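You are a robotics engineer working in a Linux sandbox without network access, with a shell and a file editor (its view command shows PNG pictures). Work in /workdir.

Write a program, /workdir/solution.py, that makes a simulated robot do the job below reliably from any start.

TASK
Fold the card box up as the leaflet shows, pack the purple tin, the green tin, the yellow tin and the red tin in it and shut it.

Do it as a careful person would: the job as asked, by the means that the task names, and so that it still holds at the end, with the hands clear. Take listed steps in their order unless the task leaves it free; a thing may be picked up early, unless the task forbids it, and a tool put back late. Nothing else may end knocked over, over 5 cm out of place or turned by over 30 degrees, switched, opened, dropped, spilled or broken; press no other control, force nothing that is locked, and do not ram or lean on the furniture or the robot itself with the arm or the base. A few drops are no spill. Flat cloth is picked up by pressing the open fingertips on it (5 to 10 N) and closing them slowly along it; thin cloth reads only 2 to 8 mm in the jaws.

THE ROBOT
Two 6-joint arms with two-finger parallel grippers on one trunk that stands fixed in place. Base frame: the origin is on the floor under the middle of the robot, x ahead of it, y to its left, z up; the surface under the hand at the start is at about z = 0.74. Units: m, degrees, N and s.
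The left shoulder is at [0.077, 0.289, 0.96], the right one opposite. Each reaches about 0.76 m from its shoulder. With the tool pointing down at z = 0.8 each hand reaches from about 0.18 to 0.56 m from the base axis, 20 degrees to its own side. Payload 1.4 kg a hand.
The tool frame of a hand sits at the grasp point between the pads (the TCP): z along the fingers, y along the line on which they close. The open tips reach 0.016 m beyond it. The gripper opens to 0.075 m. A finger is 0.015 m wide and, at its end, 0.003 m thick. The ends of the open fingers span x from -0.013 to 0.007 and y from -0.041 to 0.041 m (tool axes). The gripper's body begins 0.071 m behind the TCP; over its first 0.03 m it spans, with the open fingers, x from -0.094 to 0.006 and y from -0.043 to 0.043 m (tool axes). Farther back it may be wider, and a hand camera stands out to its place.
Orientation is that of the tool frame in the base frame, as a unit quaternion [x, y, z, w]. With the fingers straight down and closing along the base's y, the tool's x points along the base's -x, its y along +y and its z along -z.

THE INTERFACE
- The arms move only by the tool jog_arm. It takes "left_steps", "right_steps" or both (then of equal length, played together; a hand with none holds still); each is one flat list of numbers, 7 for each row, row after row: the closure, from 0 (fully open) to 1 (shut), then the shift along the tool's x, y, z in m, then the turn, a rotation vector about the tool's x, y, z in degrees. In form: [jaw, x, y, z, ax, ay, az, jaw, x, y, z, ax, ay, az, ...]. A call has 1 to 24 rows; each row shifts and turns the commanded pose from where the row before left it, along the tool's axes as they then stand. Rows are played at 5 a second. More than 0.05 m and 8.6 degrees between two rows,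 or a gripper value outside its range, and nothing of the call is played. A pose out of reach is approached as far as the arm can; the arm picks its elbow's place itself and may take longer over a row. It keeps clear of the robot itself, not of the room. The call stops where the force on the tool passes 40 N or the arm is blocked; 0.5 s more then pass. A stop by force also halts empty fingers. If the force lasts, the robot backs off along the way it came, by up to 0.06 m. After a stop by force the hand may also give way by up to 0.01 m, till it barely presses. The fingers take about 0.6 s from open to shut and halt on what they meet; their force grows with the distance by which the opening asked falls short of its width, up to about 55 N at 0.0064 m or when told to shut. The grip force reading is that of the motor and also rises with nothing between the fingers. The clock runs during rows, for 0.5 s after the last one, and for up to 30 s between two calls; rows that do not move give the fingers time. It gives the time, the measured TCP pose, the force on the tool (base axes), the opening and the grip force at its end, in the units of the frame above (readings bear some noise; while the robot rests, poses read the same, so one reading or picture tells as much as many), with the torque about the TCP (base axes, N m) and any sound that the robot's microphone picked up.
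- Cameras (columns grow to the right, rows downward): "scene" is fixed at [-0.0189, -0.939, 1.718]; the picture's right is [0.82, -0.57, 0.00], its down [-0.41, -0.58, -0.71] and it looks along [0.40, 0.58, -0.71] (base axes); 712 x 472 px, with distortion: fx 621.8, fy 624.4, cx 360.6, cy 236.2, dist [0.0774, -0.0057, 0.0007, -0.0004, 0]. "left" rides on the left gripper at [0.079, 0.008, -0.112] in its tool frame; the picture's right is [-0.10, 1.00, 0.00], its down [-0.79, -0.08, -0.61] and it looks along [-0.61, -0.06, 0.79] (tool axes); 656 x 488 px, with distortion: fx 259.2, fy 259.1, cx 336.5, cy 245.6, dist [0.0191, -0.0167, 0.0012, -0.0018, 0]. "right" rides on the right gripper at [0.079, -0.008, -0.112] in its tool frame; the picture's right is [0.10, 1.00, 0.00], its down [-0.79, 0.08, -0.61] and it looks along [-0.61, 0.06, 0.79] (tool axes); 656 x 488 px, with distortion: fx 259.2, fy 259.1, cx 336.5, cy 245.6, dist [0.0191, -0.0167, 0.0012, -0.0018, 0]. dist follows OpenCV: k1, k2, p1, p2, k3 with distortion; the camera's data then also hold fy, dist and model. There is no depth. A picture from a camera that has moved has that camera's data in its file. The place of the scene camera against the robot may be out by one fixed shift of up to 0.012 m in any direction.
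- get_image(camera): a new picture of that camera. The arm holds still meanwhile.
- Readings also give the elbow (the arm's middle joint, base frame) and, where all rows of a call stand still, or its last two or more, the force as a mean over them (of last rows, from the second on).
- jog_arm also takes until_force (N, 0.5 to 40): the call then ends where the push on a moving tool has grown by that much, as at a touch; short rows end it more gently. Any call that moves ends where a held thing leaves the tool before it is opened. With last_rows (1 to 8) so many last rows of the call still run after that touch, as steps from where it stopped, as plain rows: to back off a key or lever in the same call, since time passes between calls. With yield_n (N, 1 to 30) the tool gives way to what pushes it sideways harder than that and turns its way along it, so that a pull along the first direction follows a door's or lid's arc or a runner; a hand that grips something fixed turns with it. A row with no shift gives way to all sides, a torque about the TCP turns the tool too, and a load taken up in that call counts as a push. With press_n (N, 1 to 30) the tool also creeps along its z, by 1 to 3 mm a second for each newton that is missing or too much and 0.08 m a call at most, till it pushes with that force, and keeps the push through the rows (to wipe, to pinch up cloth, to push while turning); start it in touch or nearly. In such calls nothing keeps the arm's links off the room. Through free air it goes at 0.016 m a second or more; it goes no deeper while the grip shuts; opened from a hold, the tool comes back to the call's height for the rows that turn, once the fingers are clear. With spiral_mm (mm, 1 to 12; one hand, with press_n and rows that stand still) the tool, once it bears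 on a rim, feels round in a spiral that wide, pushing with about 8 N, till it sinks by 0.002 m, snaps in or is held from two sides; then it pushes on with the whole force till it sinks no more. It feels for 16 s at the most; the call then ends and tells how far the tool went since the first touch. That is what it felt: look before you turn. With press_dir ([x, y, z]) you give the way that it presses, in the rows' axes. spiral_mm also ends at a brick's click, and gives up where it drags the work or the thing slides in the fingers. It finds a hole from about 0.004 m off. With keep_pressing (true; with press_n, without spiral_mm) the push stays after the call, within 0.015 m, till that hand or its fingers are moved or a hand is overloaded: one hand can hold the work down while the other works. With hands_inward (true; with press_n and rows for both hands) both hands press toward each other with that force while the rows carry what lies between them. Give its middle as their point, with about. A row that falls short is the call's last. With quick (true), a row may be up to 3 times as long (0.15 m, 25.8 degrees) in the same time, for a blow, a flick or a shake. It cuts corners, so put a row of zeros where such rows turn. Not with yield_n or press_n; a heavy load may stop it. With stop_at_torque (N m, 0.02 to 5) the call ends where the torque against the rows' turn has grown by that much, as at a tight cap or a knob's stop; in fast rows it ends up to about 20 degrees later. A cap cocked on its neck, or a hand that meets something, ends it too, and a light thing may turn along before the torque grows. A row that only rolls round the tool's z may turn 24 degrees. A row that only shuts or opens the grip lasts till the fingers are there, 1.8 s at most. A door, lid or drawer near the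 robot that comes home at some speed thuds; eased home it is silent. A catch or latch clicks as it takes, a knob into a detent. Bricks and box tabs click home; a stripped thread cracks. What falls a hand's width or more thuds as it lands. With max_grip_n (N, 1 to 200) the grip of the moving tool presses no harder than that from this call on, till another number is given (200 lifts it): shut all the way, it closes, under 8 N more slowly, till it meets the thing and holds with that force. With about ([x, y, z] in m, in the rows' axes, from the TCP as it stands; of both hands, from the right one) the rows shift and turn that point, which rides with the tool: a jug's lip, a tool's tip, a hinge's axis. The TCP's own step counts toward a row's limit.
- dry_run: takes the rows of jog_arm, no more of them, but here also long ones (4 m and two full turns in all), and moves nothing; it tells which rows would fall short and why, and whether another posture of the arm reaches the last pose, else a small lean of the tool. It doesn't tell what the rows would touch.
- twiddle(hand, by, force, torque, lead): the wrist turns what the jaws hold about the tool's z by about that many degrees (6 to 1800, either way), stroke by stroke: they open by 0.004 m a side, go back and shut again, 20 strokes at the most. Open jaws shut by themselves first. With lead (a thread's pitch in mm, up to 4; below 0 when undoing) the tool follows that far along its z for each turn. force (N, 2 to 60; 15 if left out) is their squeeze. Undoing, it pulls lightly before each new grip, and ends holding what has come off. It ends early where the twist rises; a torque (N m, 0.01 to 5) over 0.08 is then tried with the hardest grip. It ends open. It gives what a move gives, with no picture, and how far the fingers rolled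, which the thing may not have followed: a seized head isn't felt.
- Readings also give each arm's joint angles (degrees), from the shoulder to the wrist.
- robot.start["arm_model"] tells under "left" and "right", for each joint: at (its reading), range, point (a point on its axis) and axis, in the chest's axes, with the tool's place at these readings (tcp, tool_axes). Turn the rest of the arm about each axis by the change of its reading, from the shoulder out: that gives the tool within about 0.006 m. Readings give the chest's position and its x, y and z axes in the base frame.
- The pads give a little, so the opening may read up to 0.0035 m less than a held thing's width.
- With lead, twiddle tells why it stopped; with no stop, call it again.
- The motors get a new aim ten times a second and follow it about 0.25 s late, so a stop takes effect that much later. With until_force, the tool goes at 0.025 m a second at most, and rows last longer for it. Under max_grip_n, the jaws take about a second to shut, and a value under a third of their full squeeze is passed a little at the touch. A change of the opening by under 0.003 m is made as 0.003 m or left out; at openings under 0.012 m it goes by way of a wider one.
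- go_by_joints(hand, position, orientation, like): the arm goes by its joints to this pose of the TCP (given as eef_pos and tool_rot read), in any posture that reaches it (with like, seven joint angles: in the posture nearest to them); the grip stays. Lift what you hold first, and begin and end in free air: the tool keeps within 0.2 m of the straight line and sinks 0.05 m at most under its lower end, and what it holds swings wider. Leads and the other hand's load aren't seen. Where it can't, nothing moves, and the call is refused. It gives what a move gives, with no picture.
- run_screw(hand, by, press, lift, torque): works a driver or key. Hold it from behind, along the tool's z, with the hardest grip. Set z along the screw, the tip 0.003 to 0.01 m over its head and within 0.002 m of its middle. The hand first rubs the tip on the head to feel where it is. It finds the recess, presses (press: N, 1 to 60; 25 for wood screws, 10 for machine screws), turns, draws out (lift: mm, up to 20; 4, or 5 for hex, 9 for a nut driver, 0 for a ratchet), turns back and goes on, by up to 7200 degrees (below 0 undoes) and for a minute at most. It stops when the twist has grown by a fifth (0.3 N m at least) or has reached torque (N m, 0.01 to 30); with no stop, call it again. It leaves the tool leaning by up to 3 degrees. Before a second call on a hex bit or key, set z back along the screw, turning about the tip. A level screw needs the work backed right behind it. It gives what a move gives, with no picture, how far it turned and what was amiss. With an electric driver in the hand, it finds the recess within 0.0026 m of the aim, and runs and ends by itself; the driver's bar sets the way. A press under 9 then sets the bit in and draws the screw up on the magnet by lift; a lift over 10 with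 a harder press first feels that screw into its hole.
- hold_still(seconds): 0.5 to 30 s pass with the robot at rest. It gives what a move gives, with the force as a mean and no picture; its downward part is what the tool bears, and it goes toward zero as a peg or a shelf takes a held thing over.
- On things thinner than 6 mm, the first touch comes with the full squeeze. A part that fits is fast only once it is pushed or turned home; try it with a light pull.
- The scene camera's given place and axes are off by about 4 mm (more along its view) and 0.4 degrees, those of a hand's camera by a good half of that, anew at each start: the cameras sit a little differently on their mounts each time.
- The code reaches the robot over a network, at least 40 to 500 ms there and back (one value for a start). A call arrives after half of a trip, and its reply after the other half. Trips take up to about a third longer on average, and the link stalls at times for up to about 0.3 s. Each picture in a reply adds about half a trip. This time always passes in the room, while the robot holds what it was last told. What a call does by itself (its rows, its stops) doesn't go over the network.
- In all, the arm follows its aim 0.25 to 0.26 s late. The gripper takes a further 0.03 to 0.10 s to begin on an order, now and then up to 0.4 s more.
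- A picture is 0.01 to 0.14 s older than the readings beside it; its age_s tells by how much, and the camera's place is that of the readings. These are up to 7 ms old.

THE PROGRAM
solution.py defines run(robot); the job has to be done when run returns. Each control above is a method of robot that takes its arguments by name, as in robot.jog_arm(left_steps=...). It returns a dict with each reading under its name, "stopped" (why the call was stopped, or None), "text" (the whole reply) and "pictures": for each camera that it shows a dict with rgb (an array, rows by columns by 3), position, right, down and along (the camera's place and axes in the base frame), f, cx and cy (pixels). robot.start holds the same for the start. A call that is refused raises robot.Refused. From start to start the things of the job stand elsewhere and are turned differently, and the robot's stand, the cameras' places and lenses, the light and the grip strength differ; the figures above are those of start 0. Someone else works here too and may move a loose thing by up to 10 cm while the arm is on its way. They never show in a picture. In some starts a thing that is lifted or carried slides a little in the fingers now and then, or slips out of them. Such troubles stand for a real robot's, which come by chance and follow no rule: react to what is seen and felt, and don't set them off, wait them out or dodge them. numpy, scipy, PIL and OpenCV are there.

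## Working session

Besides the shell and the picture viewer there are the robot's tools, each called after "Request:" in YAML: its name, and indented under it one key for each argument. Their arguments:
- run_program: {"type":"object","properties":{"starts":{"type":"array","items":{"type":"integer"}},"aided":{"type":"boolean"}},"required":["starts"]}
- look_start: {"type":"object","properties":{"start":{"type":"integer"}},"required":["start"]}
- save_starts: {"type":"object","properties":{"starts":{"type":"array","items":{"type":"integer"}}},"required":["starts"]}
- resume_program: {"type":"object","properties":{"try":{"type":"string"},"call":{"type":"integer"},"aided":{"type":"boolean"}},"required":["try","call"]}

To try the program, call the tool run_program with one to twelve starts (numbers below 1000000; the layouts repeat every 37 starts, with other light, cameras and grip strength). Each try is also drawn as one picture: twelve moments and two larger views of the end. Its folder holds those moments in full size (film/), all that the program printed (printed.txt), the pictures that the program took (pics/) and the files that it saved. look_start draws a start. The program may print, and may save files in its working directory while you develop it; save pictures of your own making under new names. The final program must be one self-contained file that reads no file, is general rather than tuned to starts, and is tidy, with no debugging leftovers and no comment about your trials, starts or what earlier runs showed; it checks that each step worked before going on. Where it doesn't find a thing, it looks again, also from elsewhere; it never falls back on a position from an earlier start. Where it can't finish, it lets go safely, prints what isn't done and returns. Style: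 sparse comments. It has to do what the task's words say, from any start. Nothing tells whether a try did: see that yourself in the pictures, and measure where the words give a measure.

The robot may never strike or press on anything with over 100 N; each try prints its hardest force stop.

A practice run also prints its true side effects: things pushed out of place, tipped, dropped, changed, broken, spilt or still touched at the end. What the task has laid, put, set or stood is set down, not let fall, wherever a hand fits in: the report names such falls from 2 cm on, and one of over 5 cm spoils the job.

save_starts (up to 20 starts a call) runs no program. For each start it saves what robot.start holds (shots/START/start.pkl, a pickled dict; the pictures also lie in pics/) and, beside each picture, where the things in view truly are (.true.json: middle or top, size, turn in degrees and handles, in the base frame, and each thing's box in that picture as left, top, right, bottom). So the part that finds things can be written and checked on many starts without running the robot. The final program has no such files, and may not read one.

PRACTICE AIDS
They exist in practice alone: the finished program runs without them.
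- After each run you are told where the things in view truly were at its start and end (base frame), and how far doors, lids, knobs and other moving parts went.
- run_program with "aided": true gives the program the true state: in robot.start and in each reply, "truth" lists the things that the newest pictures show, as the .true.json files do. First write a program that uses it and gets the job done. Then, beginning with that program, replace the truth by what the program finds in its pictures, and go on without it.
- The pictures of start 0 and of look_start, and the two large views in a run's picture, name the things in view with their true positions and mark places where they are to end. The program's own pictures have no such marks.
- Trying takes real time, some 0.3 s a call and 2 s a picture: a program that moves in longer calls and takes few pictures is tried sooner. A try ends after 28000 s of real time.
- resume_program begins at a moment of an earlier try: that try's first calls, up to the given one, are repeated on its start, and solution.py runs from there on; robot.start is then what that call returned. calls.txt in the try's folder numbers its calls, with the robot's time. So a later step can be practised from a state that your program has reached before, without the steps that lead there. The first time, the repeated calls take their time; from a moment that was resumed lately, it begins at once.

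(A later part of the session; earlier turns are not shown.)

```bash
cd /workdir; sed -n 1,260p src/f_acts.py
```

```text
def toe(R):
    """The lowest point of the shut fingertips, in the tool's frame."""
    return np.stack(np.broadcast_arrays(-0.5 + 7.5 * np.clip(-R[..., 2, 0] / 0.09, -1, 1), 0, 16), -1)


def table_of(rows, stage):
    """The columns of a table, read between its rows."""
    return [np.interp(stage, np.arange(len(rows)), column) for column in np.transpose(rows)]


Task = namedtuple('Task', 'hand poses cost conditions')
HOLD_GAPE = 50.0
FLAT_PANELS = ('base', 'front', 'top', 'back', 'lid')
ROLL = ('front', 'top', 'inner', 'near front ear', 'far front ear')
SIDES = ('near side', 'far side')
LATCHED = dict(zip(ROLL + SIDES, (90, 93, 87, 90, 90, 90, 90)))
# For each kind of flap: where along its crease it is swept and at which leans of the tool; where the blank is pinned meanwhile.
UPRIGHT = [-15, -8, -3, 3, 10]
SWEEPS = {'side': ([-50, -30, -10], UPRIGHT, [-30, -10, 10], [-10, 15, 40, 60]), 'inner': ([-15, 15], [-28, -35, -20], [-30, 0, 30], [100, 110]),
          'wing': ([-25, -5, 15, 30], UPRIGHT, [-25, 0, 25], [-200, -180, -160]), 'tuck': ([-30, 0, 30], UPRIGHT, [-25, 0, 25], [-200, -180, -160])}
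# The front wall's three angles; then the tool's tilt, its opening, the fingertip's overlap and its push inward and up.
ROLLING = np.array([(0, 0, 0, 38, 0, 34, 0, 0), (0, 0, 0, 38, 0, 40, 2, 1), (4, 4, 52, 38, 0, 50, 5, 2.6), (26, 4, 52, 38, 0, 50, 5.2, 2),
                    (54, 4, 52, 38, 0, 49, 4.8, 0.3), (65, 6, 58, 38, 26, 31, 3.5, -1.7), (67, 9, 70, 38, 41, 18, 2.8, -2.7),
                    (72, 10, 80, 36, 41, 15, 2.4, -4), (84, 12, 99, 27, 38, 15, 2, -5.3), (89, 26, 118, 15, 28, 15, 1.5, -5.5),
                    (90, 45, 120, 3, 16, 16, 1.5, -3), (90, 58, 118, 0, 15, 10, 0, 0)], float)
# The back wall's and the lid's angles; the fingertip's place along the lid, its distance from it and its push; the tool's tilt.
SHUTTING = np.array([(0, 0, 205, 42, 0, 38), (0, 0, 160, 34, 0, 38), (50, 3, 135, 12, 0.5, 38), (68, 6, 115, 2, 1, 38), (84, 10, 95, 1, 1.5, 38),
                     (90, 28, 80, 1, 2.5, 38), (90, 47, 72, 0, 3, 34), (90, 69, 70, 0, 3.5, 25), (90, 81, 70, 0, 11, 20), (90, 93, 70, 0, 11, 10)], float)


class Hands(Lookout):
    """The single folds and moves. Each is planned for the box as it now lies, yields, and is carried out when resumed."""

    def ground(self, name):
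        """As the crease's frame, but on the underside of the card."""
        return self.box.but({'top': 0}).crease(name) @ shift(z=-CARD / 2)

    def holds(self, hand, xs, ys, push, box=None):
        """Ways to press on the blank with both fingertips."""
        x, y, roll, tilt = grid(xs, ys, np.arange(-180, 180, 30), [-55, -45, -35, -25, -12, 0, 12, 25, 35, 45, 55])
        R = self.box.pose @ shift(x, y, CARD) @ rz(roll) @ ry(tilt) @ DOWN
        conditions = dict(width=HOLD_GAPE, force=np.array([0, 0, -push]), point=toe(R), touch=FLAT_PANELS, box=box)
        return Task(hand, placed(R, toe(R)), abs(tilt) / 150 + 20 * ~self.on_table(R[..., :3, 3], 25), conditions)

    def extent(self, task, rows):
        """The arm's bulk along these rows of the task and above their start."""
        return np.concatenate([self.bulk(task.hand, task.poses[rows], **rows_of(task.conditions, rows, len(task.poses))),
                               self.bulk(task.hand, shift(z=28) @ task.poses[rows, :1], HOLD_GAPE)], 2)

    def pair(self, work, hold, what, lever=None):
        """The best way for one hand to work while the other holds."""
        work, hold = (task._replace(cost=self.shaken(task.cost)) for task in (work, hold))
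        scores = [self.rate(task.hand, task.poses, **task.conditions) for task in (work, hold)]
        a, b = shortlist(scores[0], work.cost, 240 // work.poses.shape[1]), shortlist(scores[1], hold.cost, 400)
        if len(a) == 0 or len(b) == 0:
            raise Unreachable(f'found no way for the {(hold if len(a) else work).hand} hand to {what}')
        gap = apart(self.extent(work, a), self.extent(hold, b))
        score = np.minimum(gap, np.minimum.outer(scores[0][a], scores[1][b]))
        cost = work.cost[a] + hold.cost[b].T + (lever(a, b) if lever else 0)
        i, j = np.unravel_index(np.argmax(merit(score, cost)), score.shape)
        self.planned(what, score[i, j], cost[i, j], 'work %.2f hold %.2f gap %.2f' % (scores[0][a[i]], scores[1][b[j]], gap[i, j]))  #d
        if score[i, j] < 0.05:
            raise Unreachable(f'found no room for both hands to {what}')
        self.merits.append(merit(score, cost)[i, j])
        return a[i], hold.poses[b[j], 0]

    def approach(self, hand, pose, width):
        self.go(hand, pose, width)
        self.busy[hand] = 'works'
        return self.look(hand)

    def press(self, hand, pose, push, point=TIP):
        arm = self.arms[hand]
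        self.land(hand, pose, point)
        pose = shift(*(apply(arm.pose, point) - apply(pose, point))) @ pose
        self.play(hand, [Step(pose, None, np.array([0, 0, -min(0.7 * push, 18)]), point)] * 3)
        self.keep(hand, push)

    def keep(self, hand, push):
        """Brings the push of a hand that presses down to this force."""
        arm = self.arms[hand]
        for _ in range(4):
            lack = np.clip(push + arm.force[2], -9, 9)
            if abs(lack) > 2:
                self.play(hand, [arm.step._replace(force=arm.step.force - [0, 0, lack])] * 3)

    def hold(self, hand, pose, push, side=np.zeros(3), height=25):
        arm = self.arms[hand]
        self.go(hand, shift(z=height) @ pose, HOLD_GAPE)
        self.busy[hand] = 'holds'
        self.press(hand, pose, push, toe(pose))
        if side.any():
            self.play(hand, [arm.step._replace(force=arm.step.force + side)])
        print('  hold', hand, apply(inv(self.box.pose) @ arm.pose, toe(pose)).round(), 'tilt %.0f' % np.degrees(np.arccos(-pose[2, 2])), arm.force.round())  #d

    def let_go(self, hand, rise=30):
        arm = self.arms[hand]
        self.busy.pop(hand, None)
        self.play(hand, [Step(arm.goal)] + [Step(T) for T in between(arm.goal, shift(z=rise) @ arm.goal)])

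    def pry(self, name):
        """Starts a flat flap off the table: one fingertip presses behind the crease, the other pad turns the edge up."""
        G, length, touch = self.ground(name), LENGTHS[name], family(name) + (PANELS[name].parent, 'front')
        spots, leans = ([-15, 0, 15], [27, 32, 37]) if name == 'inner' else ([-25, 0, 25], [17, 22, 27, 32])
        v, facing, cant, most = grid(spots, [-1, 1], [-25, -12, 0, 12, 25], leans)
        lean = np.linspace(0, 1, 3) * (most + 3) - 3
        R = G @ shift(length - 69, v, CARD) @ ry(-lean) @ rx(cant) @ rz(90 * facing) @ DOWN
        heel = toe(R[:, :1]) + facing[..., None] * [0, 40, 0]
        cost = abs(cant) / 60 + (max(leans) - most) / 30 + abs(v) / 500 + 20 * ~self.on_table((G @ shift(length, v))[..., :3, 3], 16)
        hand, i = self.choose(HANDS, placed(R, heel), GAPE, cost, 'start the ' + name, touch=touch, force=along(G, -np.array([0, 5, 5]), 0, -28), point=heel)
        arm, v, facing, cant, most, corner = self.arms[hand], v[i, 0], facing[i, 0], cant[i, 0], most[i, 0], heel[i, 0] * [1, 0, 1]
        yield
        self.park(OTHER[hand])
        print('  v', v, 'facing', facing, 'cant', cant, 'most', most)  #d

        def inner(width):
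            return corner + [0, facing * (width / 2 + 2.5), 0]

        def at(u, z, lean, point):
            return placed(G @ shift(u, v, z) @ ry(-lean) @ rx(cant) @ rz(90 * facing) @ DOWN, point)

        def bear(leans, width, gape, **options):
            self.play(hand, [Step(at(u, CARD, lean, inner(width)), gape, along(G, *force), inner(width)) for lean in leans], **options)

        outer = corner - [0, facing * GAPE / 2, 0]
        G = self.approach(hand, at(length + 8, 30, -3.5, outer), GAPE) @ G
        G = shift(z=self.land(hand, at(length + 8, 0, -3.5, outer), outer)) @ G
        u, v = apply(inv(G) @ arm.pose, inner(GAPE))[:2]
        force = np.array([0, 0, -20.0])
        for _ in range(2):
            bear([-2.8] * 3, GAPE, GAPE)
            force[2] -= np.clip(31 + arm.force[2], -10, 10)
        # Each new limit makes the jaws take up their slack.
        widths = []  #d
        for n, lean in enumerate((-2.8, -2.7, -2.5, -2.2, -1.8)):
            before = arm.width
            bear([lean] * 5, min(length - u, GAPE), 0, max_grip_n=11 + n % 2)
            widths.append(arm.width)  #d
            if before - 0.8 < arm.width < length - u:
                break
        for n, lean in enumerate(np.arange(2, most + 1, 5)):
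            force[0] = -np.clip(lean + 1, 0, 5)
            force[2] -= 0.5 * np.clip(31 + arm.force[2], -6, 6)
            bear([lean - 3.3, lean - 1.6, lean, lean], arm.width, 0, max_grip_n=9.5 + n % 2 * 0.5)
            widths.append(arm.width)  #d
            if arm.width < 35:
                break
        print('  u %.1f' % u, np.round(widths), self.state('scene'))  #d
        u, t = apply(inv(G) @ arm.pose, inner(arm.width))[0], np.linspace(0, 1, 9)[1:]
        easing = zip(lean * (1 - t) + 8 * t, np.interp(t, (0, 0.5), (arm.width, GAPE)), 0.7 * force * np.c_[(1 - t) ** 2, 0 * t, 1 - t * t])
        steps = [Step(at(u, CARD, lean, inner(width)), width, along(G, *push), inner(width)) for lean, width, push in easing]
        self.play(hand, steps + [Step(at(u, 30, 8, inner(GAPE)))] * 2, max_grip_n=200)

    def sweep(self, name, most):
        """One hand sweeps a started flap over while the other pins the panel that it hangs on."""
        hand, length, parent, G = 'left' if name == 'inner' else 'right', LENGTHS[name], PANELS[name].parent, self.ground(name)
        rest, high, s = self.box.angles[name], 0.6 * length, np.sign(PANELS[name].hinge[0])

        def face(angle, r=length):
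            return np.array([r * cos(angle) + 1.5 * sin(angle), 1.5 + r * sin(angle) - 1.5 * cos(angle)])

        # The fingertip's distance from the crease and its height; its push inward and down.
        low = np.clip(face(rest)[1] - 16, 2, high)
        under = face(rest)[1] - low
        way = [(face(rest)[0] + 12, low, 0, 0)] + [(face(rest)[0] + 1, low, push, 0) for push in (1, 3, 4.5)]
        way += [(*(face(a) + [2, -under]), 5, 0) for a in np.arange(rest + 6, 75, 6) if face(a)[1] - under < high]
        way += [(u, high, 5, 0) for u in np.arange(way[-1][0] - 7, -0.05 * length, -7)]
        way += [(*face(a, min(0.74 * length, high / sin(a))), 5.5 * sin(a), -6 * cos(a)) for a in np.linspace(106, most, 2 + int((most - 106) / 10))]
        way = np.array(way)
        back = [(u, z, 0.4 * push, 0) for u, z, push, _ in way[:3:-1] if u < 8] + [(15, high + 3, 0, 0), (25, 45, 0, 0), (25, 70, 0, 0)]
        spots, leans, xs, ys = SWEEPS[name.split()[-1]]
        v, facing, lean, cant, wide = grid((s or 1) * np.array(spots), [-1, 1], leans, [-35, -20, -10, 0, 10, 20, 35], [0, 1])
        R = ry(-lean) @ rx(cant) @ rz(90 * facing) @ DOWN

        def steps(rows, i=slice(None)):
            u, z, push, down = np.transpose(rows)
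            gape = wide[i] * np.interp(u, (-30, 0, 35), (14, 35, GAPE))
            nose = toe(G @ R[i]) + (facing[i] * np.where(wide[i], -gape / 2, 3))[..., None] * [0, 1, 0]
            return placed(G @ shift(u, v[i], z) @ R[i], nose), gape, along(G, -push, 0, -down), nose

        poses, gape, force, nose = steps(way[[0, 3, np.argmin(abs(way[:, 0] - 8)), -1]])
        conditions = dict(width=gape, force=force, point=nose, touch=family(name) + (parent,), box=self.box.but({name: np.array([rest, rest, 80, most])}))
        cost = (cant / 40) ** 2 + abs(lean - leans[0]) / 60 - 0.15 * wide + 9 * wide * (low - GAPE * sin(lean) < 6)
        hold = self.holds(OTHER[hand], (s or 1) * np.array(xs), ys, 25, self.box.but({name: most}) if name == 'inner' else None)
        spot = apply(inv(G) @ hold.poses[:, 0], TIP)
        i, pose = self.pair(Task(hand, poses, cost, conditions), hold, 'fold the ' + name, lambda a, b: abs(v[a] - spot[b, 1]) / 200 - spot[b, 0] / 400)
        yield
        print('  v', v[i], 'facing', facing[i], 'lean', lean[i], 'cant', cant[i], 'wide', wide[i])  #d
        G = self.approach(hand, shift(z=35) @ poses[i, 0], gape[i, 0]) @ G
        self.hold(OTHER[hand], pose, 25, along(G, 2, 0, 0))
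        there, home = ([Step(*step) for step in zip(*steps(rows, i))] for rows in (way, back))
        self.play(hand, [Step(shift(z=z) @ there[0].pose) for z in (16, 6)] + there[:5])
        bias = self.follow(hand, there[5:] + there[-1:] * 2)
        print('  over', self.state('scene'))  #d
        # A crease that has been worked hard springs back less.
        again = there[-6:] + [there[-1]._replace(force=there[-1].force + along(G, 0, 0, -5))] * 4
        for _ in range(2 * (parent == 'base')):
            self.play(hand, home[:6] + [step._replace(force=step.force + bias) for step in again])
            print('  worked', _ and self.state('scene'), self.arms[hand].force.round(), bias.round(), apply(inv(G) @ self.arms[hand].pose, there[-1].point).round(1))  #d
        self.play(hand, home)
        self.let_go(OTHER[hand])

    def fold_ear(self, name, most):
        """One finger sweeps the ear round while the other stays outside the side; the jaws then close on both."""
        side, front = PANELS[name].parent, 'front' in name
        hand, rest = 'left' if front else 'right', self.box.angles[name]
        box = self.box.but({side: max(self.box.angles[side], 85)})
        E = box.crease(name)
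        inward = -np.sign(E[2, 1])
        H = E @ rx(90 * inward)
        angles = np.r_[rest - 24, rest - 12, np.linspace(rest, most, 17)]
        x = 42 * cos(angles) + 1.5 * sin(angles)
        y = 42 * sin(angles) - 1.5 * cos(angles) - np.interp(angles, (70, 100), (5, 0))
        gape = np.maximum(y + np.interp(angles, (118, 142), (25, 2.5)), 14)
        tilt, swing, cant = grid([30, 36, 42, 50], [-24, -12, 0, 12, 24], [-10, 0, 10])
        point = np.stack(np.broadcast_arrays(-8, -inward * gape / 2, 16), -1)
        poses = placed(H @ shift(x, inward * y, 0) @ rz(swing * np.interp(angles, (60, 130), (1, 0.3))) @ rx(cant) @ ori(180, tilt, 180), point)
        push = np.interp(angles, (rest - 12, rest + 10, max(100, rest + 11), 140), (0, 0.8, 0.8, 0))
        force = along(H, -push * sin(angles), inward * push * cos(angles), 0)
        key = np.arange(0, len(angles), 3)
        conditions = dict(width=gape[key], force=force[key], point=point[key], touch=(name, side), box=box.but({name: np.maximum(angles[key], rest)}))
        cost = abs(tilt - 44) / 30 + abs(swing) / 60 + abs(cant) / 30
        hold = self.holds(OTHER[hand], [-30, 0, 30], [-30, -65, -112] if front else [20, 50], 20)
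        i, pose = self.pair(Task(hand, poses[:, key], cost, conditions), hold, 'fold the ' + name)
        yield
        print('  tilt', tilt[i], 'swing', swing[i], 'cant', cant[i])  #d
        fix = self.approach(hand, shift(z=45) @ poses[i, 0], gape[0])
        steps = [Step(*step) for step in zip(fix @ poses[i], gape, force, point)]
        self.hold(OTHER[hand], pose, 20)
        self.play(hand, [Step(shift(z=20) @ steps[0].pose), steps[0]])
        self.follow(hand, steps + steps[-1:])
        print('  over', self.state(hand))  #d
        back = [step._replace(force=np.zeros(3)) for step, angle in zip(steps, angles) if angle > 70][::-1]
        self.play(hand, back + [Step(shift(z=z) @ back[-1].pose) for z in (0, 20, 45)])
        self.let_go(OTHER[hand])

    def roll_front(self):
        """One finger rolls the front wall up and over the ears, then the other backs it from outside."""
        hand, G = 'left', self.ground('front')
        stage = np.arange(0.75, len(ROLLING) - 0.9, 0.25)
        *angles, tilt, gape, overlap, push, lift = table_of(ROLLING, stage)
        angles = [np.maximum(a, self.box.angles[name]) for name, a in zip(ROLL, angles)]
        edge = apply(inv(G) @ self.box.but(dict(zip(ROLL, angles))).panel('inner'), [0, 194.5, 0])
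        heading = np.maximum(sum(angles), 102 - tilt)
        u = edge[:, 0] - overlap * cos(heading) + np.interp(heading, (150, 200), (3, 0)) + 12 * (stage < 1)
        z = np.maximum(edge[:, 2] - overlap * sin(heading), 5)
        v, facing, first, last = grid([-35, -15, 15, 35], [-1, 1], [-25, -12, 0, 12, 25], [-45, -34, -22, 0, 22, 34, 45])
        R = G @ shift(u, v, z) @ ry(tilt) @ rx(first + (last - first) * np.clip(1 + (stage - stage[-1]) / 1.5, 0, 1)) @ rz(90 * facing) @ DOWN
        point = (facing * gape / 2)[..., None] * [0, 1, 0] + TIP
        poses, force = placed(R, point), along(G, -push, 0, lift)
        key = np.arange(1, len(stage), 4)
        box = self.box.but({name: a[key] for name, a in zip(ROLL, angles)})
        roll = Task(hand, poses[:, key], abs(first) / 60 + abs(last) / 250 + abs(v) / 250,
                    dict(width=gape[key], force=force[key], point=point[:, key], box=box, touch=ROLL + ('base',)))
        cost = roll.cost + np.clip(1 - self.rate(hand, roll.poses, **roll.conditions), 0, None)[:, None] * 2
        i, press = self.pair(Task(hand, poses[:, -1:], cost, dict(width=15, touch=ROLL + ('base',))), self.ridge(), 'press the tabs home')
        same = (v == v[i]) & (facing == facing[i]) & (last == last[i])
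        i, pose = self.pair(roll._replace(cost=roll.cost + 99 * ~same), self.holds('right', [-20, 0, 20], [-65, -50, -35], 25), 'fold the front wall')
```

```bash
cd /workdir; sed -n 261,500p src/f_acts.py
```

```text
        yield
        print('  v', v[i], 'facing', facing[i], 'cant', first[i], last[i])  #d
        before = self.box.pose
        poses = self.approach(hand, poses[i, 0] @ shift(z=-35), 0) @ poses[i]
        self.hold('right', pose, 25)
        steps = [Step(*step) for step in zip(poses, gape, force, point[i])]
        self.move(hand, poses[0], pace=12)
        self.follow(hand, steps)
        self.play(hand, [steps[-1]._replace(width=0)] * 5, max_grip_n=14)
        print('  rolled w %.1f' % self.arms[hand].width, self.state('right'))  #d
        if not 4 < self.arms[hand].width < 20:
            raise Trouble('the front wall is not between the fingers')
        loose, self.heard = self.box.angles, ''
        self.box.angles = loose | LATCHED | dict(top=60, inner=120)
        try:
            self.let_go('right')
            self.latch(self.box.pose @ inv(before) @ press)
        finally:
            self.box.angles = loose | (LATCHED if 'click' in self.heard else dict(front=45, top=30, inner=60))

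    def ridge(self):
        """Ways to press on the front wall's top."""
        v, facing, swing, tilt, cant = grid([-55, -40, -25, 25, 40, 55], [-1, 1], [-40, -20, 0, 20, 40], [-25, -12, 0], np.arange(-45, 46, 15))
        R = self.ground('front') @ shift(-5, v, np.array([58, 85])) @ ry(tilt) @ rx(cant) @ rz(90 + 90 * facing + swing) @ DOWN
        conditions = dict(width=0, force=np.array([(0, 0, -34), (0, 0, 0)]), touch=ROLL, box=self.box.but(dict(front=90, top=60, inner=120)))
        return Task('right', placed(R, TIP), abs(tilt) / 80 + abs(cant) / 250 + abs(swing) / 150 + abs(v) / 400, conditions)

    def latch(self, pose):
        """The right hand presses on the wall's top while the left one, which pinches it, draws the tabs down into their slots."""
        left, right = self.arms['left'], self.arms['right']
        self.press('right', self.approach('right', shift(z=25) @ pose, 0) @ pose, 34)
        print('  pressed', apply(inv(self.ground('front')) @ right.pose, TIP).round(1), right.force.round(), self.heard, self.state('right'))  #d
        pinch = left.goal
        for depth, pull in ((3, 8), (6, 13), (9, 14)):
            if self.heard.count('click') < 2:
                self.play('left', [Step(shift(z=-depth) @ pinch, 0, np.array([0, 0, -pull]))] * 3)
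                print('  down', depth, 'w %.1f' % left.width, left.force.round(), right.force.round(), self.heard)  #d
                self.keep('right', 34)
        for grip in (4, 7, 10):
            if self.heard.count('click') < 2:
                self.play('left', [Step(shift(z=-5) @ pinch, 18)] * 4 * (grip == 4) + [Step(shift(z=-5) @ pinch, 0)] * 7, max_grip_n=grip)
                print('  light', grip, 'w %.1f' % left.width, right.force.round(), self.heard, self.state('right'))  #d
        pinch = left.pose
        self.play('left', [Step(pinch)] * 2)
        if self.heard.count('click') > 1:
            print('  clicked', self.state('right'))  #d
            # The tabs catch before the top lies flat, which takes both hands.
            ridge = shift(*along(self.box.pose, 0, -2, TABLE + 55 - apply(pinch, TIP)[2])) @ pinch
            self.play('left', [Step(pinch, 25)] * 3, max_grip_n=200)
            self.move('left', shift(z=14) @ ridge)
            self.play('left', [Step(left.goal, 0)] * 3)
            with suppress(Trouble):
                self.press('left', ridge, 22)
            print('  both', apply(inv(self.ground('front')) @ left.pose, TIP).round(1), left.force.round(), right.force.round(), self.state('right'))  #d
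        self.play('left', [Step(left.goal, 30)] * 3, max_grip_n=200)
        self.let_go('left', 60 if apply(left.pose, TIP)[2] < TABLE + 45 else 25)
        self.let_go('right')

    def tipped(self, angle):
        G = self.box.crease('back')
        return Box(G @ ry(angle) @ inv(G) @ self.box.pose, self.box.angles | {'back': angle})

    def fold_back(self):
        """The right hand pins the lid while a left fingertip tips the tray up onto its back wall."""
        hand, arm, flat = 'left', self.arms['left'], self.box.but({'back': 0})
        angles = np.r_[0, 0, 0, np.linspace(0, 93, 21)]
        off, push = np.r_[14, 6, 0, np.zeros(21)], np.r_[0, 0, 2, np.full(21, 4.0)]
        trays = self.tipped(angles).pose
        v, roll, first, last, cant = grid([-30, 0, 30], [-180, -135, -90, -45, 0], [25, 35, 45], [0, 20, 40], [-30, -15, 0, 15, 30])
        R = self.box.pose @ rx(-(first + (last - first) * angles / 90)) @ ry(cant) @ rz(roll) @ DOWN
        R[..., :3, 3] = (trays @ shift(v, WALL + 5 + off, 36))[..., :3, 3]
        poses, force = placed(R, TIP), along(trays, 0, -push, 0)
        key = [0, 3, 8, 13, 18, 23]
        work = Task(hand, poses[:, key], abs(cant) / 100 + abs(v) / 200 + abs(first - 45) / 100 + abs(last - 20) / 200 + abs(roll + 90) / 400,
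                    dict(width=0, force=force[key], box=self.tipped(angles[key]), touch=ROLL))
        i, pose = self.pair(work, self.holds('right', [-20, 0, 20], [-235, -210, -185], 20, self.tipped(90)), 'fold the back wall')
        yield
        print('  v', v[i], 'roll', roll[i], 'tilt', first[i], last[i], 'cant', cant[i])  #d
        poses = self.approach(hand, shift(z=35) @ poses[i, 0], 0) @ poses[i]
        steps = [Step(T, 0, f) for T, f in zip(poses, force)]
        self.hold('right', pose, 20, height=25 + 140 * sin(self.box.angles['back']))
        self.move(hand, poses[0])
        self.follow(hand, steps)
        print('  over', self.state('scene'))  #d
        self.play(hand, [step._replace(force=step.force * k / 12) for k, step in list(enumerate(steps[11:]))[::-1]])
        self.move(hand, shift(*along(trays[11], 0, 25, 0)) @ poses[11])
        self.let_go('right', 130)
        over = shift(*along(trays, 0, -8, 26).T) @ poses
        self.move(hand, shift(z=40) @ arm.goal)
        self.move(hand, over[14])
        self.play(hand, [Step(T) for T in over[14:2:-1]])
        self.let_go(hand, 40)

    def press_flat(self):
        """Lays the lid down again for its flaps to be folded."""
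        lid = self.holds('right', [-20, 0, 20], [-235, -210, -185], 8, self.box.but({'back': 0}))
        i, pose = self.pair(lid, self.holds('left', [-30, 0, 30], [20, 50], 15), 'lay the lid flat')
        yield
        self.hold('left', pose, 15)
        self.hold('right', lid.poses[i, 0], 8, height=25 + 160 * np.tan(np.radians(self.box.angles['back'])))
        self.let_go('right', 60)
        self.let_go('left', 60)

    def carry(self, wall, B):
        """Slides the box to the pose B by a wall that stands."""
        boxes = Box(np.array([self.box.pose, B]), self.box.angles)
        G = boxes.crease(wall) @ shift(-3.3 * (wall == 'front'))
        v, facing, cant = grid([-45, -20, 0, 20, 45], [-1, 1], np.arange(-45, 46, 7.5))
        poses = placed(G @ shift(0, v, 28) @ rx(cant) @ rz(90 * facing) @ DOWN, TIP)
        hand, i = self.choose(HANDS, poses, 25, abs(cant) / 100 + abs(v) / 150, 'slide the box', box=boxes, touch=family(wall) + ROLL[3:], rise=45)
        poses = poses[i]
        yield
        self.park(OTHER[hand])
        poses[0] = self.approach(hand, shift(z=45) @ poses[0], 40) @ poses[0]
        self.move(hand, poses[0], pace=15)
        self.play(hand, [Step(poses[0], 0)] * 6, max_grip_n=20)
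        self.move(hand, poses[1], pace=10, rest=2)
        self.tins.update({colour: apply(B @ inv(self.box.pose), place) for colour, place in self.tins.items() if self.inside(place)})
        self.box.pose = B
        self.play(hand, [Step(poses[1], 35)] * 4, max_grip_n=200)
        self.let_go(hand, 45)

    def inside(self, place):
        return abs(apply(inv(self.box.pose), place)[:2]).max() < 62

    def spot(self, hand, colour, place):
        """Where the tin is in the hand's own reckoning, if it is near that place."""
        view = self.picture(hand)
        pose, score = locate([view], tin_shape(colour), shift(*place), (20, 20, 0), (4, 2))
        self.record('tin', hand, view, (colour, pose, score))  #d
        if score < 0.15:
            raise Trouble(f'the {colour} tin is not where it should be')
        return pose[:3, 3]

    def bring(self, colour, targets, costs):
        """Takes a tin to one of these places and sets it down."""
        place = self.tins.pop(colour)
        target, roll, tilt, spin = grid(range(len(targets)), np.arange(-180, 180, 15), np.r_[-45, -36:37:12], np.arange(-90, 91, 30))
        ends = shift(*np.moveaxis(np.where([[True], [False]], place, targets[target]), -1, 0)) @ rz(yaw_of(self.box.pose))
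        poses = ends @ placed(rz(roll + spin * np.array([1, 0])) @ shift(z=9) @ ry(tilt) @ DOWN, TIP)
        cost, gape = abs(tilt) / 80 + abs(spin) / 400 + costs[target], 66 if self.inside(place) else GAPE
        try:
            hand, i = self.choose(HANDS, poses, np.array([gape, 62]), cost, f'move the {colour} tin', rise=55)
        finally:
            self.tins[colour] = place
        arm, (start, end) = self.arms[hand], poses[i]
        yield
        self.park(OTHER[hand])
        print('  roll', roll[i], 'tilt', tilt[i], 'spin', spin[i])  #d
        self.go(hand, shift(z=55) @ start, gape)
        start = shift(*(self.spot(hand, colour, place) - place)) @ start
        del self.tins[colour]
        self.move(hand, start, pace=10, rest=3)
        self.play(hand, [Step(start, 0)] * 7, max_grip_n=25)
        if abs(arm.width - 2 * TIN_RADIUS) > 4:
            raise Trouble(f'missed the {colour} tin')
        self.laden.add(hand)
        try:
            self.move(hand, shift(z=70) @ start, pace=15)
            self.go(hand, shift(z=67) @ end)
            print('  held w %.1f' % arm.width, self.state(hand))  #d
            if arm.width < 2 * TIN_RADIUS - 6:
                raise Trouble(f'the {colour} tin slipped')
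            self.land(hand, end)
        except Trouble:
            if arm.width > 2 * TIN_RADIUS - 6:
                self.move(hand, shift(z=70) @ arm.goal, pace=15)
                self.go(hand, shift(z=70) @ start)
                self.land(hand, start)
            raise
        finally:
            self.laden.discard(hand)
        self.play(hand, [Step(arm.goal, 62)] * 4, max_grip_n=200)
        self.move(hand, shift(z=70) @ end, pace=15, rest=2)
        self.tins[colour] = self.spot(hand, colour, targets[target[i, 0]])

    def shut(self):
        """A right fingertip sweeps the lid over and holds it ajar while a left finger pushes the tuck flap in behind the front wall."""
        stage = np.arange(0, len(SHUTTING) - 0.9, 0.25)
        back, lid, r, off, push, tilt = table_of(np.maximum(SHUTTING, [self.box.angles['back'], self.box.angles['lid'], 0, 0, 0, 0]), stage)
        box = self.box.but(dict(back=back, lid=lid))
        F = box.panel('lid')
        v, roll, most, cant = grid([-20, 0, 20], [0, 90, 180], [26, 32, 38], [-24, -12, 0, 12, 24])
        R = self.box.pose @ rx(np.minimum(tilt, most)) @ ry(cant) @ rz(roll) @ DOWN
        R[..., :3, 3] = (F @ shift(v, -137.7 - r, -off - 2 * (stage < 6)))[..., :3, 3]
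        poses, force = placed(R, TIP), along(F, 0, 0, push)
        key = np.arange(0, len(stage), 4)
        work = Task('right', poses[:, key], abs(cant) / 100 + abs(v) / 200 + (38 - most) / 60,
                    dict(width=0, force=force[key], box=box.pick((slice(None), key)), touch=('lid', 'tuck')))
        # The left fingertip first backs the front wall and then pushes: its place, the tool's tilt, its force inward and up.
        y, z, tip, shove, lift = np.transpose([(89, 42, 45, 0.5, 0), (114, 59, 15, 0, 0), (109, 59, 15, 0.5, 0), (104, 59, 15, 1.5, 0.5),
                                               (99, 59, 15, 2.5, 1), (94, 59, 15, 3.2, 1.3), (89, 59, 15, 3.8, 1.5), (84, 59, 16, 4.3, 1.7),
                                               (79, 59, 17, 4.8, 2), (75, 59, 18, 5, 2)])
        u, facing, lean = grid([-20, 0, 20], [0, 180], [-24, -12, 0, 12, 24])
        R = self.box.pose @ shift(u, y, z) @ rx(-tip) @ ry(lean) @ rz(facing) @ DOWN
        tucks, shove, key = placed(R, toe(R)), along(self.box.pose, 0, -shove, lift), [0, 1, 5, 9]
        ajar = self.box.but(dict(back=90, lid=69, tuck=np.array([60, 60, 75, 100])))
        conditions = dict(width=0, force=shove[key], box=ajar, touch=ROLL + ('lid', 'tuck'))
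        i, pose = self.pair(work, Task('left', tucks[:, key], abs(u) / 100 + abs(lean) / 60, conditions), 'shut the lid')
        j = np.argmin(abs(tucks[:, 0] - pose).sum((1, 2)))
        yield
        print('  v', v[i], 'roll', roll[i], 'tilt', most[i], 'cant', cant[i], 'L', u[j], facing[j], lean[j])  #d
        poses = self.approach('right', shift(z=30) @ poses[i, 0], 0) @ poses[i]
        away = shift(*along(self.box.pose, 0, 25, 0))
        tucks = self.approach('left', shift(z=25) @ away @ pose, 0) @ tucks[j]
        self.move('left', away @ tucks[0])
        self.move('left', tucks[0], force=shove[0], pace=6)
        loose = self.box.angles
        try:
            self.follow('right', [Step(T, 0, f) for T, f in zip(poses[:29], force)])
            print('  swept', self.tips(), self.state('left'))  #d
            slid = apply(self.arms['left'].pose, TIP) - apply(tucks[0], TIP)
            slid = shift(*along(self.box.pose, 0, slid @ self.box.pose[:3, 1] - 1, 0))
            self.box = Box(slid @ self.box.pose, loose | dict(back=90, lid=69))
            steps, tucks = ([Step(slid @ T, 0, f) for T, f in zip(*way)] for way in ((poses, force), (tucks, shove)))
            self.follow('right', steps[28:29] * 4)
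            self.move('left', away @ tucks[0].pose)
            self.move('left', tucks[1].pose, rest=2)
            print('  ready', self.tips(), self.state('left'))  #d
            bias = np.zeros(3)
            for k in (2, 4, 6, 8):
                self.play('right', [steps[28]._replace(force=steps[28].force * (1 + k / 6))] * 2)
                bias = self.follow('left', tucks[k:k + 2], bias)
                print('  push', k, self.tips(), self.state('left'))  #d
            self.follow('left', tucks[-1:] * 6, bias)
            print('  pushed', self.tips(), self.state('left'))  #d
            self.follow('right', steps[29:33] + steps[32:33] * 2)
            print('  down', self.tips(), self.state('left'))  #d
            self.play('left', [step._replace(force=np.zeros(3)) for step in tucks[-3:0:-2]])
            print('  off', self.tips(), self.state('left'))  #d
            self.follow('right', steps[33:] + steps[-1:] * 2)
            print('  home', self.tips(), self.state('left'))  #d
            self.let_go('right', 100)
        except Trouble:
            self.box.angles = loose | dict(back=30, lid=35)
            raise
```

```bash
cd /workdir; cat src/g_job.py src/y_run.py src/x_dev.py; cat tools/final.sh tools/sm.sh
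```

```text
SPRING, STARTED = 0.58, 19.0
HANDIEST = shift(395, 30, TABLE) @ rz(-3)
SPOTS = dict(zip(HUES, [(-37, -36), (35, -36), (-37, 27), (35, 27)]))


def unhandy(poses, wanted=HANDIEST):
    off = poses[..., :2, 3] - wanted[:2, 3]
    return norm([off[..., 0] / 200, off[..., 1] / 300, (yaw_of(poses) - yaw_of(wanted)) / 60], axis=0)


def any_angle(name, most=110):
    return {name: np.arange(-40 if name.endswith('ear') else 0, most, 1.5)}


class Job(Hands):
    """The steps in their order; each is looked at afterward and done again where needed."""

    def until(self, what, done, act, check, tries=4):
        self.doing, self.setbacks = what, 0
        for _ in range(tries):
            if done():
                return
            print('==', what)  #d
            try:
                self.arrange(act)
                self.perform(act)
            except Trouble as trouble:
                print(f'{what}: {trouble}')
                self.setbacks += 1
                self.withdraw()
            check()
            self.checkpoint(what)  #d
        if not done():
            raise Trouble('it did not work out')

    def perform(self, act):
        list(act())
        self.busy.clear()

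    def prospect(self, act, box):
        """How well the act could be done if the box lay so."""
        real, (self.box, self.merits) = (self.box, self.merits), (box, [])
        self.quiet = getattr(self, 'quiet', 0) + 1  #d
        try:
            next(act())
            return min(self.merits)
        except Unreachable:
            return -np.inf
        finally:
            self.box, self.merits = real
            self.quiet -= 1  #d

    def free_places(self):
        """Poses to which the box can slide without meeting anything, the handiest first."""
        x, y, yaw = (a[:, 0] for a in grid(np.arange(300, 480, 10), np.arange(-260, 100, 12), np.arange(-20, 21, 5)))
        poses = shift(x, y, TABLE) @ rz(yaw)
        order = np.argsort(unhandy(poses))
        poses = poses[order[self.on_table(apply(poses[order], np.c_[PANELS['base'].outline, [0] * 4]), -12).all(-1)]]
        rim = rim_points(panel_poses(self.box, self.box.pose))[0][::2]
        solids = [(self.fixtures['leaflet'], 22)] + [(tin_solid(place), 14) for place in self.tins.values() if not self.inside(place)]
        start = apply(self.box.pose, rim)
        for solid, margin in solids:
            need = min(margin, distance(solid, start).min() - 2)
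            for share in (1, 0.7, 0.4):
                poses = poses[distance(solid, start + share * (apply(poses, rim) - start)).min(-1) > (margin if share == 1 else need)]
        return poses

    def arrange(self, act):
        """Slides the box if the act would go much better elsewhere."""
        walls = [name for name in SIDES if self.box.angles[name] > 60] + ['front'] * (self.box.angles['front'] > 80)
        here = self.prospect(act, self.box)
        if here > 0.1 - 0.5 * bool(self.setbacks) or not walls:
            return
        poses, best, slide = self.free_places(), here + 0.3 - unhandy(self.box.pose), None
        for _ in range(14):
            if len(poses) == 0 or best > 0.5 - unhandy(poses[0]):
                break
            pose, poses = poses[0], poses[unhandy(poses, poses[0]) > 0.13]
            value = min(self.prospect(act, Box(pose, self.box.angles)), 0.5) - unhandy(pose)
            if value > best:
                slides = [partial(self.carry, wall, pose) for wall in walls]
                merits = {option: self.prospect(option, self.box) for option in slides}
                if max(merits.values()) > 0:
                    best, slide = value, max(merits, key=merits.get)
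        print('  arrange %.2f -> %.2f' % (here, best), slide and (slide.args[0], slide.args[1][:2, 3], round(yaw_of(slide.args[1]))))  #d
        if slide:
            self.perform(slide)
            self.inspect()

    def flap(self, name, most, wanted):
        sweeps, states = [], any_angle(name)
        if 'side' in name:
            # Hard folding bends a side's ears back.
            side, ears = (a[:, 0] for a in grid(states[name], [0, -7, -14, -22, -30]))
            states = {panel: (side if panel == name else ears)[(side > 65) | (ears == 0)] for panel in family(name)}

        def act():
            if self.box.angles[name] < 8:
                yield from self.pry(name)
                self.box.angles[name] = STARTED
            else:
                yield from self.sweep(name, most)
                self.box.angles[name] = SPRING * (most - 10)
                sweeps.append(most)

        self.until('fold the ' + name, lambda: self.box.angles[name] >= wanted - 4 * len(sweeps), act, lambda: self.inspect(states), 7)

    def sides(self):
        """The easier one comes first, since the box can be slid by it."""
        def ease(name):
            return self.box.angles[name] + self.prospect(partial(self.sweep, name, 148), self.box.but({name: STARTED}))

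        for name in sorted(SIDES, key=ease, reverse=True):
            self.flap(name, 148, 83)

    def ear(self, name):
        mosts = [152, 158, 162, 162, 162]

        def act():
            yield from self.fold_ear(name, mosts[0])
            self.box.angles[name] = 88
            del mosts[0]

        self.until('fold the ' + name, lambda: self.box.angles[name] >= 76, act, lambda: self.inspect(any_angle(name, 125)))

    def front(self):
        front, curl = (a[:, 0] for a in grid(np.r_[0, 9:70:3], np.arange(28, 130, 4)))
        front, curl = front[curl < 70 + front], curl[curl < 70 + front]
        states = {name: np.r_[row, LATCHED[name]] for name, row in zip(ROLL, (front, 0.2 * curl, 0.8 * curl))}

        def act():
            # The ears could not be pressed down while a side leans outward.
            for side in SIDES:
                if self.box.angles[side] < 77:
                    yield from self.carry(side, self.box.pose)
                    self.box.angles[side] = 83
            yield from self.roll_front()

        self.until('fold the front wall', lambda: self.box.angles['front'] > 80, act, lambda: self.inspect(states), 5)
        self.box.angles.update(LATCHED)

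    def back(self):
        def act():
            yield from self.fold_back()
            self.box.angles['back'] = 29

        self.until('fold the back wall', lambda: self.box.angles['back'] > 17, act, lambda: self.inspect(any_angle('back', 70)))

    def flat(self):
        def act():
            yield from self.press_flat()
            self.box.angles['back'] = 3

        self.until('lay the lid flat', lambda: self.box.angles['back'] < 10, act, lambda: self.inspect(any_angle('back', 70)))

    def room_for(self, colour, places, solids=()):
        others = [tin_solid(place) for other, place in self.tins.items() if other != colour]
        return np.min([distance(solid, places + [0, 0, 10]) for solid in others + list(solids)], 0) - TIN_RADIUS

    def pack(self, colour):
        x, y = (a[:, 0] for a in grid(np.arange(-49, 50, 4), np.arange(-48, 41, 3)))
        places = apply(self.box.pose, np.c_[x, y, 0 * x + CARD])
        cost = np.hypot(x - SPOTS[colour][0], y - SPOTS[colour][1]) / 40 + np.clip(5 - self.room_for(colour, places), 0, None) / 5
        best = np.argsort(cost)[:1]
        return self.bring(colour, places[best], cost[best] / 10)

    def fetch(self, colour):
        """Stands a tin that is hard to reach on a handier part of the table."""
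        x, y = (a[:, 0] for a in grid(np.arange(self.top[0, 0] + 45, self.top[1, 0] - 40, 35), self.top[1, 1] - np.arange(45, 250, 35)))
        places = np.c_[x, y, 0 * x + TABLE]
        room = self.room_for(colour, places, [self.fixtures['leaflet'], *self.box.solids().values()])
        cost = np.maximum(abs(norm((places - shoulder('left')[:3, 3])[:, :2], axis=1) - 390) - 90, 0) / 200 + np.clip(50 - room, 0, None) / 100
        cost += 20 * ((room < 15) | (norm(places - self.box.pose[:3, 3], axis=1) < 120) | (norm(places - self.tins[colour], axis=1) < 70))
        best = np.argsort(cost)[:6]
        return self.bring(colour, places[best], cost[best])

    def tin(self, colour):
        pack, check, first = partial(self.pack, colour), partial(self.find_tin, colour), self.tins[colour]

        def fetched():
            return norm(self.tins[colour] - first) > 60 or max(self.prospect(pack, box) for box in (self.box, Box(HANDIEST, self.box.angles))) > -0.3

        def done():
            """A tin that has come down out of place may stay there if it is in no other's way."""
            place = self.tins.get(colour)
            if place is None or not self.inside(place):
                return False
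            later = [SPOTS[other] for other in HUES if not self.inside(self.tins[other])]
            return self.setbacks > 2 or all(norm(apply(inv(self.box.pose), place)[:2] - spot) > 48 for spot in later)

        with suppress(Trouble):
            self.until(f'fetch the {colour} tin', fetched, partial(self.fetch, colour), check, 2)
        self.until(f'pack the {colour} tin', done, pack, lambda: done() and not self.setbacks or check(), 5)

    def lid(self):
        back, lid = (a[:, 0] for a in grid(np.arange(8, 90, 4), np.arange(0, 96, 4.5)))
        states = dict(back=back, lid=lid, tuck=np.where(back + lid > 168, 87.0, 60))

        def act():
            yield from self.shut()
            self.box.angles.update(back=88, lid=94, tuck=85)

        self.until('shut the lid', lambda: self.box.angles['back'] + self.box.angles['lid'] > 174, act, lambda: self.inspect(states))

    def steps(self):
        ends = ('near ', 'far ')
        return ([self.sides, partial(self.flap, 'inner', 106, 32)] + [partial(self.ear, end + 'front ear') for end in ends]
                + [self.front] + [partial(self.ear, end + 'back ear') for end in ends] + [self.back, self.flat]
                + [partial(self.flap, end + 'wing', 174, 92) for end in ends] + [partial(self.flap, 'tuck', 112, 56), self.back]
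                + [partial(self.tin, colour) for colour in HUES] + [self.lid])


def run(robot):
    job = Job(robot)
    try:
        for step in [job.find_blank, job.survey, job.look_around] + job.steps():
            step()
        print('The box is folded, packed and shut.')
    except (Trouble, robot.Refused) as trouble:
        print(f'Not done: {job.doing}, nor what comes after it ({trouble}).')
        if job.box is None:
            return
        job.withdraw()
    for hand in HANDS:
        with suppress(Trouble, robot.Refused):
            job.park(hand)


import pickle, os, time, builtins
def print(*a, **k):
    if os.path.basename(os.getcwd()) in ('workdir', 'tools'): return builtins.print(*a, **k)
    with open('log.txt', 'a') as f: builtins.print(*a, **k, file=f)
    if a and not str(a[0]).startswith((' ', '==', 'gauge', 'box')): builtins.print(*[str(x)[:150] for x in a], **k)
NAMES = {'card box ' + k: v for k, v in {'front wall': 'front', 'wall top': 'top', 'inner wall': 'inner', 'back wall': 'back', 'lid': 'lid', 'tuck flap': 'tuck'}.items()}
for _a, _b in (('right', 'near'), ('left', 'far')):
    for _c, _d in (('side', 'side'), ('front ear', 'front ear'), ('back ear', 'back ear'), ('lid wing', 'wing')):
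        NAMES[f'card box {_a} {_c}'] = f'{_b} {_d}'
def _short(k): return ''.join(w[0] for w in k.split()) if ' ' in k else k
def _note(g, reply):
    if not hasattr(g, 'ta'): g.ta = {}; g.tbox = None; g.ttins = {}; g.shown = {}; g.ttilt = 0
    truth = reply.get('truth') or []; g.fresh = set()
    for t in truth:
        n = t['name']
        if 'now' in t:
            k = NAMES.get(n, 'tuck' if 'flap' in n else n); g.ta[k] = t['now']; g.fresh.add(k)
        elif n.endswith(' tin'): g.ttins[n[:-4]] = np.array(t['centre']) * 1000 - [0, 0, 10]
        elif n == 'card box':
            c = np.array(t['centre']) * 1000; yaw = (t['yaw']) % 360 - 180; num = den = 0
            for u in truth:
                k = NAMES.get(u['name'])
                if k in PANELS and PANELS[k].parent == 'base' and 'pivot' in u:
                    m = PANELS[k].hinge; d = np.array(u['pivot'][:2]) * 1000 - c[:2]
                    num += m[0] * d[1] - m[1] * d[0]; den += m[0] * d[0] + m[1] * d[1]
            if den > 10000 and t['tilt'] < 3: yaw = (atan(num, den) + yaw) / 2
            g.tbox = shift(c[0], c[1], TABLE) @ rz(yaw); g.ttilt = t['tilt']; g.fresh.add('box')
_call = Rig.call
def _call2(g, name, **a):
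    g.calls = getattr(g, 'calls', 0) + 1; r = _call(g, name, **a)
    if name == 'get_image': _note(g, r)
    return r
Rig.call = _call2
def _where(g, B):
    if g.tbox is None: return ''
    D = inv(B) @ getattr(g, 'gauge', np.eye(4)) @ g.tbox
    return 'd(%.0f %.0f %.1f)%s ' % (D[0, 3], D[1, 3], yaw_of(D), ('' if 'box' in g.fresh else '~') + (' t%s' % g.ttilt if g.ttilt else ''))
def _state(g, cam):
    if not getattr(g, 'aided', False): return ''
    g.call('get_image', camera=cam)
    return _where(g, g.box.pose) + ' '.join('%s=%.0f' % (_short(k), v) for k, v in g.ta.items() if k in g.fresh and abs(v - g.box.angles.get(k, 0)) > 2.5)
Rig.state = _state
def _tips(g):
    return ' '.join('%s%s F%s' % (h[0], apply(inv(g.box.pose) @ a.pose, TIP).round(), (g.box.pose[:3, :3].T @ a.force).round()) for h, a in g.arms.items())
Rig.tips = _tips
def _planned(g, what, score, cost, text):
    if not getattr(g, 'quiet', 0): print('  plan', what, '%.2f cost %.2f' % (score, cost), text)
Rig.planned = _planned
def _stopped(g, hand, steps, rows, first, reply):
    m = re.search(r'row (\d+)', reply['stopped'] or [l for l in reply['text'].split('\n') if 'out of reach' in l][0]); arm = g.arms[hand]
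    s = steps[rows[min(first + int(m[1]), len(rows)) - 1][0]] if m else steps[-1]; q = arm.loaded(arm.solve(s.pose)[0], s.force, s.point)
    import traceback
    print('  at call', g.calls, [f.name + str(f.lineno) for f in traceback.extract_stack()[-6:-2]], 'q', q.round(), 'now', arm.q.round(), 'trunk %.2f' % off_trunk(hand, q, arm.width), 'F', arm.force.round(), 'w %.0f' % arm.width)
Rig.stopped = _stopped
def _trace(g, hand, k, step, lag):
    if getattr(g, 'verbose', 0) == 3:
        a = g.arms[hand]; u, v, z = apply(inv(g.ground('front')) @ a.pose, step.point); u -= 3
        if k in g.shots: g.call('get_image', camera=OTHER[hand])
        return print('   ', k, 'R %.1f polar %.0f' % (np.hypot(u, z - 1.5), atan(z - 1.5, u)), 'lag', (g.box.pose[:3, :3].T @ lag).round(), (g.box.pose[:3, :3].T @ a.force).round(), *['%s=%.0f' % (_short(n), g.ta[n]) for n in g.watch if n in g.fresh and k in g.shots])
    if getattr(g, 'verbose', 0):
        g.call('get_image', camera=OTHER[hand] if g.verbose == 2 else hand)
        return print('   ', k, 'lag', (g.box.pose[:3, :3].T @ lag).round(), (g.box.pose[:3, :3].T @ g.arms[hand].force).round(), 'w%.0f' % g.arms[hand].width, *['%s=%.0f' % (_short(n), g.ta[n]) for n in g.watch if n in g.fresh])
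    if norm(lag) > 7 or norm(g.arms[hand].force) > 18: print('   lag', hand, k, (g.box.pose[:3, :3].T @ lag).round(), (g.box.pose[:3, :3].T @ g.arms[hand].force).round())
Rig.trace = _trace
def _record(g, kind, hand, view, fit, scans=None):
    d = dict(kind=kind, hand=hand, lens={k: v for k, v in view.lens.items() if k != 'rgb'}, jpg=cv2.imencode('.png', view.lens['rgb'])[1], pose=view.pose, top=view.top,
             free=np.packbits(np.isfinite(view.free)), box=(g.box.pose, dict(g.box.angles)), scans=scans, ta=dict(g.ta), fresh=set(g.fresh), tbox=g.tbox, gauge=getattr(g, 'gauge', np.eye(4)), ttins=dict(g.ttins), tip=apply(g.arms[hand].pose, TIP))
    if kind == 'tin':
        d['tin'] = fit; print('  tin', fit[0], '%.2f' % fit[2], (fit[1][:2, 3] - apply(d['gauge'], g.ttins[fit[0]])[:2]).round(1) if fit[0] in g.ttins else '')
    elif fit is None: print('  ' + kind, hand, 'no fit')
    else:
        names = [n for a in scans or () for n in a]; e = view.pose @ inv(fit.camera) @ fit.box.pose @ inv(g.box.pose); tip = d['tip'] - [0, 0, 25]
        ang = ' '.join('%s=%.0f%s' % (_short(k), v, '/%.0f%s' % (g.ta[k], '' if k in g.fresh else '~') if k in g.ta else '') for k, v in fit.box.angles.items() if k in names or abs(v - g.box.angles[k]) > 4 or (k in g.fresh and abs(v - g.ta[k]) > 3))
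        print('  ' + kind, '#%d' % g.calls, hand, '%d/%d' % (fit.matched.sum(), fit.seen.sum()), *['%d/%d' % (fit.matched[moved_by(a)].sum(), fit.seen[moved_by(a)].sum()) for a in scans or ()], 'fix', (apply(e, tip) - tip).round(1), _where(g, fit.box.pose) + ang)
    pickle.dump(d, open('see_%04d.pkl' % g.calls, 'wb'))
Rig.record = _record
def _checkpoint(g, name):
    d = {k: v for k, v in g.__dict__.items() if k not in ('robot', 'sightings')}
    d.update(arms={h: a.__dict__ | {'step': tuple(a.step)} for h, a in g.arms.items()}, box=g.box.__dict__, fixtures={k: tuple(v) for k, v in g.fixtures.items()})
    pickle.dump(d, open('at_%d.pkl' % g.calls, 'wb')); print('  checkpoint', g.calls, 'cpu %.0f' % time.process_time())
Rig.checkpoint = _checkpoint
def restore(robot, run, call, cls=None):
    d = pickle.load(open('/workdir/runs/%s/at_%d.pkl' % (run, call), 'rb')); cls = cls or Job
    g = cls.__new__(cls); g.__dict__.update(d); g.robot = robot; g.sightings = []
    for h in HANDS:
        a = Arm.__new__(Arm); a.__dict__.update(d['arms'][h]); g.arms[h] = a
    g.box = Box(**d['box']); g.fixtures = {k: Solid(*v) for k, v in d['fixtures'].items()} | FIXTURES
    g.setbacks = 0; g.aided = 'truth' in robot.start; g.busy = dict(g.busy) if isinstance(g.busy, dict) else {}
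    for a in g.arms.values(): a.step = Step(*getattr(a, 'step', [a.command]))
    return g
def begin(robot):
    g = Job(robot); _note(g, robot.start); g.aided = 'truth' in robot.start; g.next = 0
    g.find_blank(); g.survey(); g.look_around()
    if g.aided:
        g.gauge = g.box.pose @ inv(g.tbox)
        print('gauge', untwist(inv(g.tbox) @ g.box.pose).round(1), {k: (v - apply(g.gauge, g.ttins[k]))[:2].round().tolist() for k, v in g.tins.items() if k in g.ttins})
    print('box', g.box.pose[:2, 3].round(), '%.0f' % yaw_of(g.box.pose), 'top', g.top.round().tolist()); g.checkpoint('cal')
    return g
def why(g, hand, poses, width, force=None, point=TIP, box=None, touch=(), top=1, rise=0):
    arm = g.arms[hand]; q, slack = arm.solve(poses); pushed = q if force is None else arm.loaded(q, force, point)
    parts = {'j%d' % (j + 1): np.minimum(np.minimum(q, pushed) - LOWEST, HIGHEST - np.maximum(q, pushed))[..., j] / 8 for j in range(6)}
    parts['reach'] = np.minimum(slack, np.minimum(q, pushed)[..., 2] - FORE_BEND - 12) / 10
    c = arm.balls(q, np.broadcast_to(width, slack.shape)); need = np.minimum(0.2 * FROM_TIP, 20)
    for name, solid in (g.fixtures | {n: tin_solid(p) for n, p in g.tins.items()} | (box or g.box).solids()).items():
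        gap = distance(solid, c) - RADII
        parts[name] = (np.where(ON_FINGER, np.inf, gap / need) if name in touch else np.where(FROM_TIP > 15, gap / need, np.inf) if name == 'table' else gap / (need + 4)).min(-1)
    parts['trunk'] = (distance(BOARD, balls(hand, pushed, np.broadcast_to(width, slack.shape))) - RADII - 7).min(-1) / 12
    tot = np.min([v.min(-1) for v in parts.values()], 0)
    for i in np.argsort(-tot)[:top]:
        print('  why', hand, ' '.join('%s[%d]=%.2f' % (k, v[i].argmin(), v[i].min()) for k, v in sorted(parts.items(), key=lambda kv: kv[1][i].min())[:3]))
_rate = Rig.rate
def _rate2(g, hand, poses, width, **k):
    s = _rate(g, hand, poses, width, **k)
    if s.max() < getattr(g, 'explain', -9) and len(s) > 4 and not getattr(g, 'quiet', 0): why(g, hand, poses, width, **k)
    return s
Rig.rate = _rate2
def carry_on(g, last=99):
    try:
        for k, step in list(enumerate(g.steps()))[g.next:last]:
            g.next = k; step()
    except Trouble as t:
        print('NOT DONE', g.doing, t); g.withdraw()
    except Exception:
        import traceback; print('CRASH'); [print(l) for l in traceback.format_exc().splitlines()[-9:] if l.strip(' ~^')]
#!/bin/bash
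cd /workdir; cat src/[a-w]_*.py src/y_run.py | grep -v '#d$' > solution.py; python3 -m py_compile solution.py; wc -l solution.py
#!/bin/bash
# tools/sm.sh RUN [from-pattern] [lines] [width]: the log without the routine lines
grep -v "^  cal \|^  seek\|^  edge\|checkpoint\|^  land\|^  plan\|^  v \|^  tilt\|^  roll \|^  hold\|^  astray\|^ slid\|^  worked\|^  lag" /workdir/runs/$1/log.txt | sed -n "/${2:-.}/,\$p" | head -${3:-150} | sed 's/  */ /g; s/\[ /[/g; s/\. / /g; s/\.\]/]/g; s/ fix \[[^]]*\]//; s/== fold the/==/; s/inspect/I/; s/look/L/; s/left/l/; s/right/r/' | cut -c1-${4:-110} | awk '/^ [IL] #/ && !/no fit/ {printf "%s", " |" $0; next} {printf "\n%s", $0}'; echo
```

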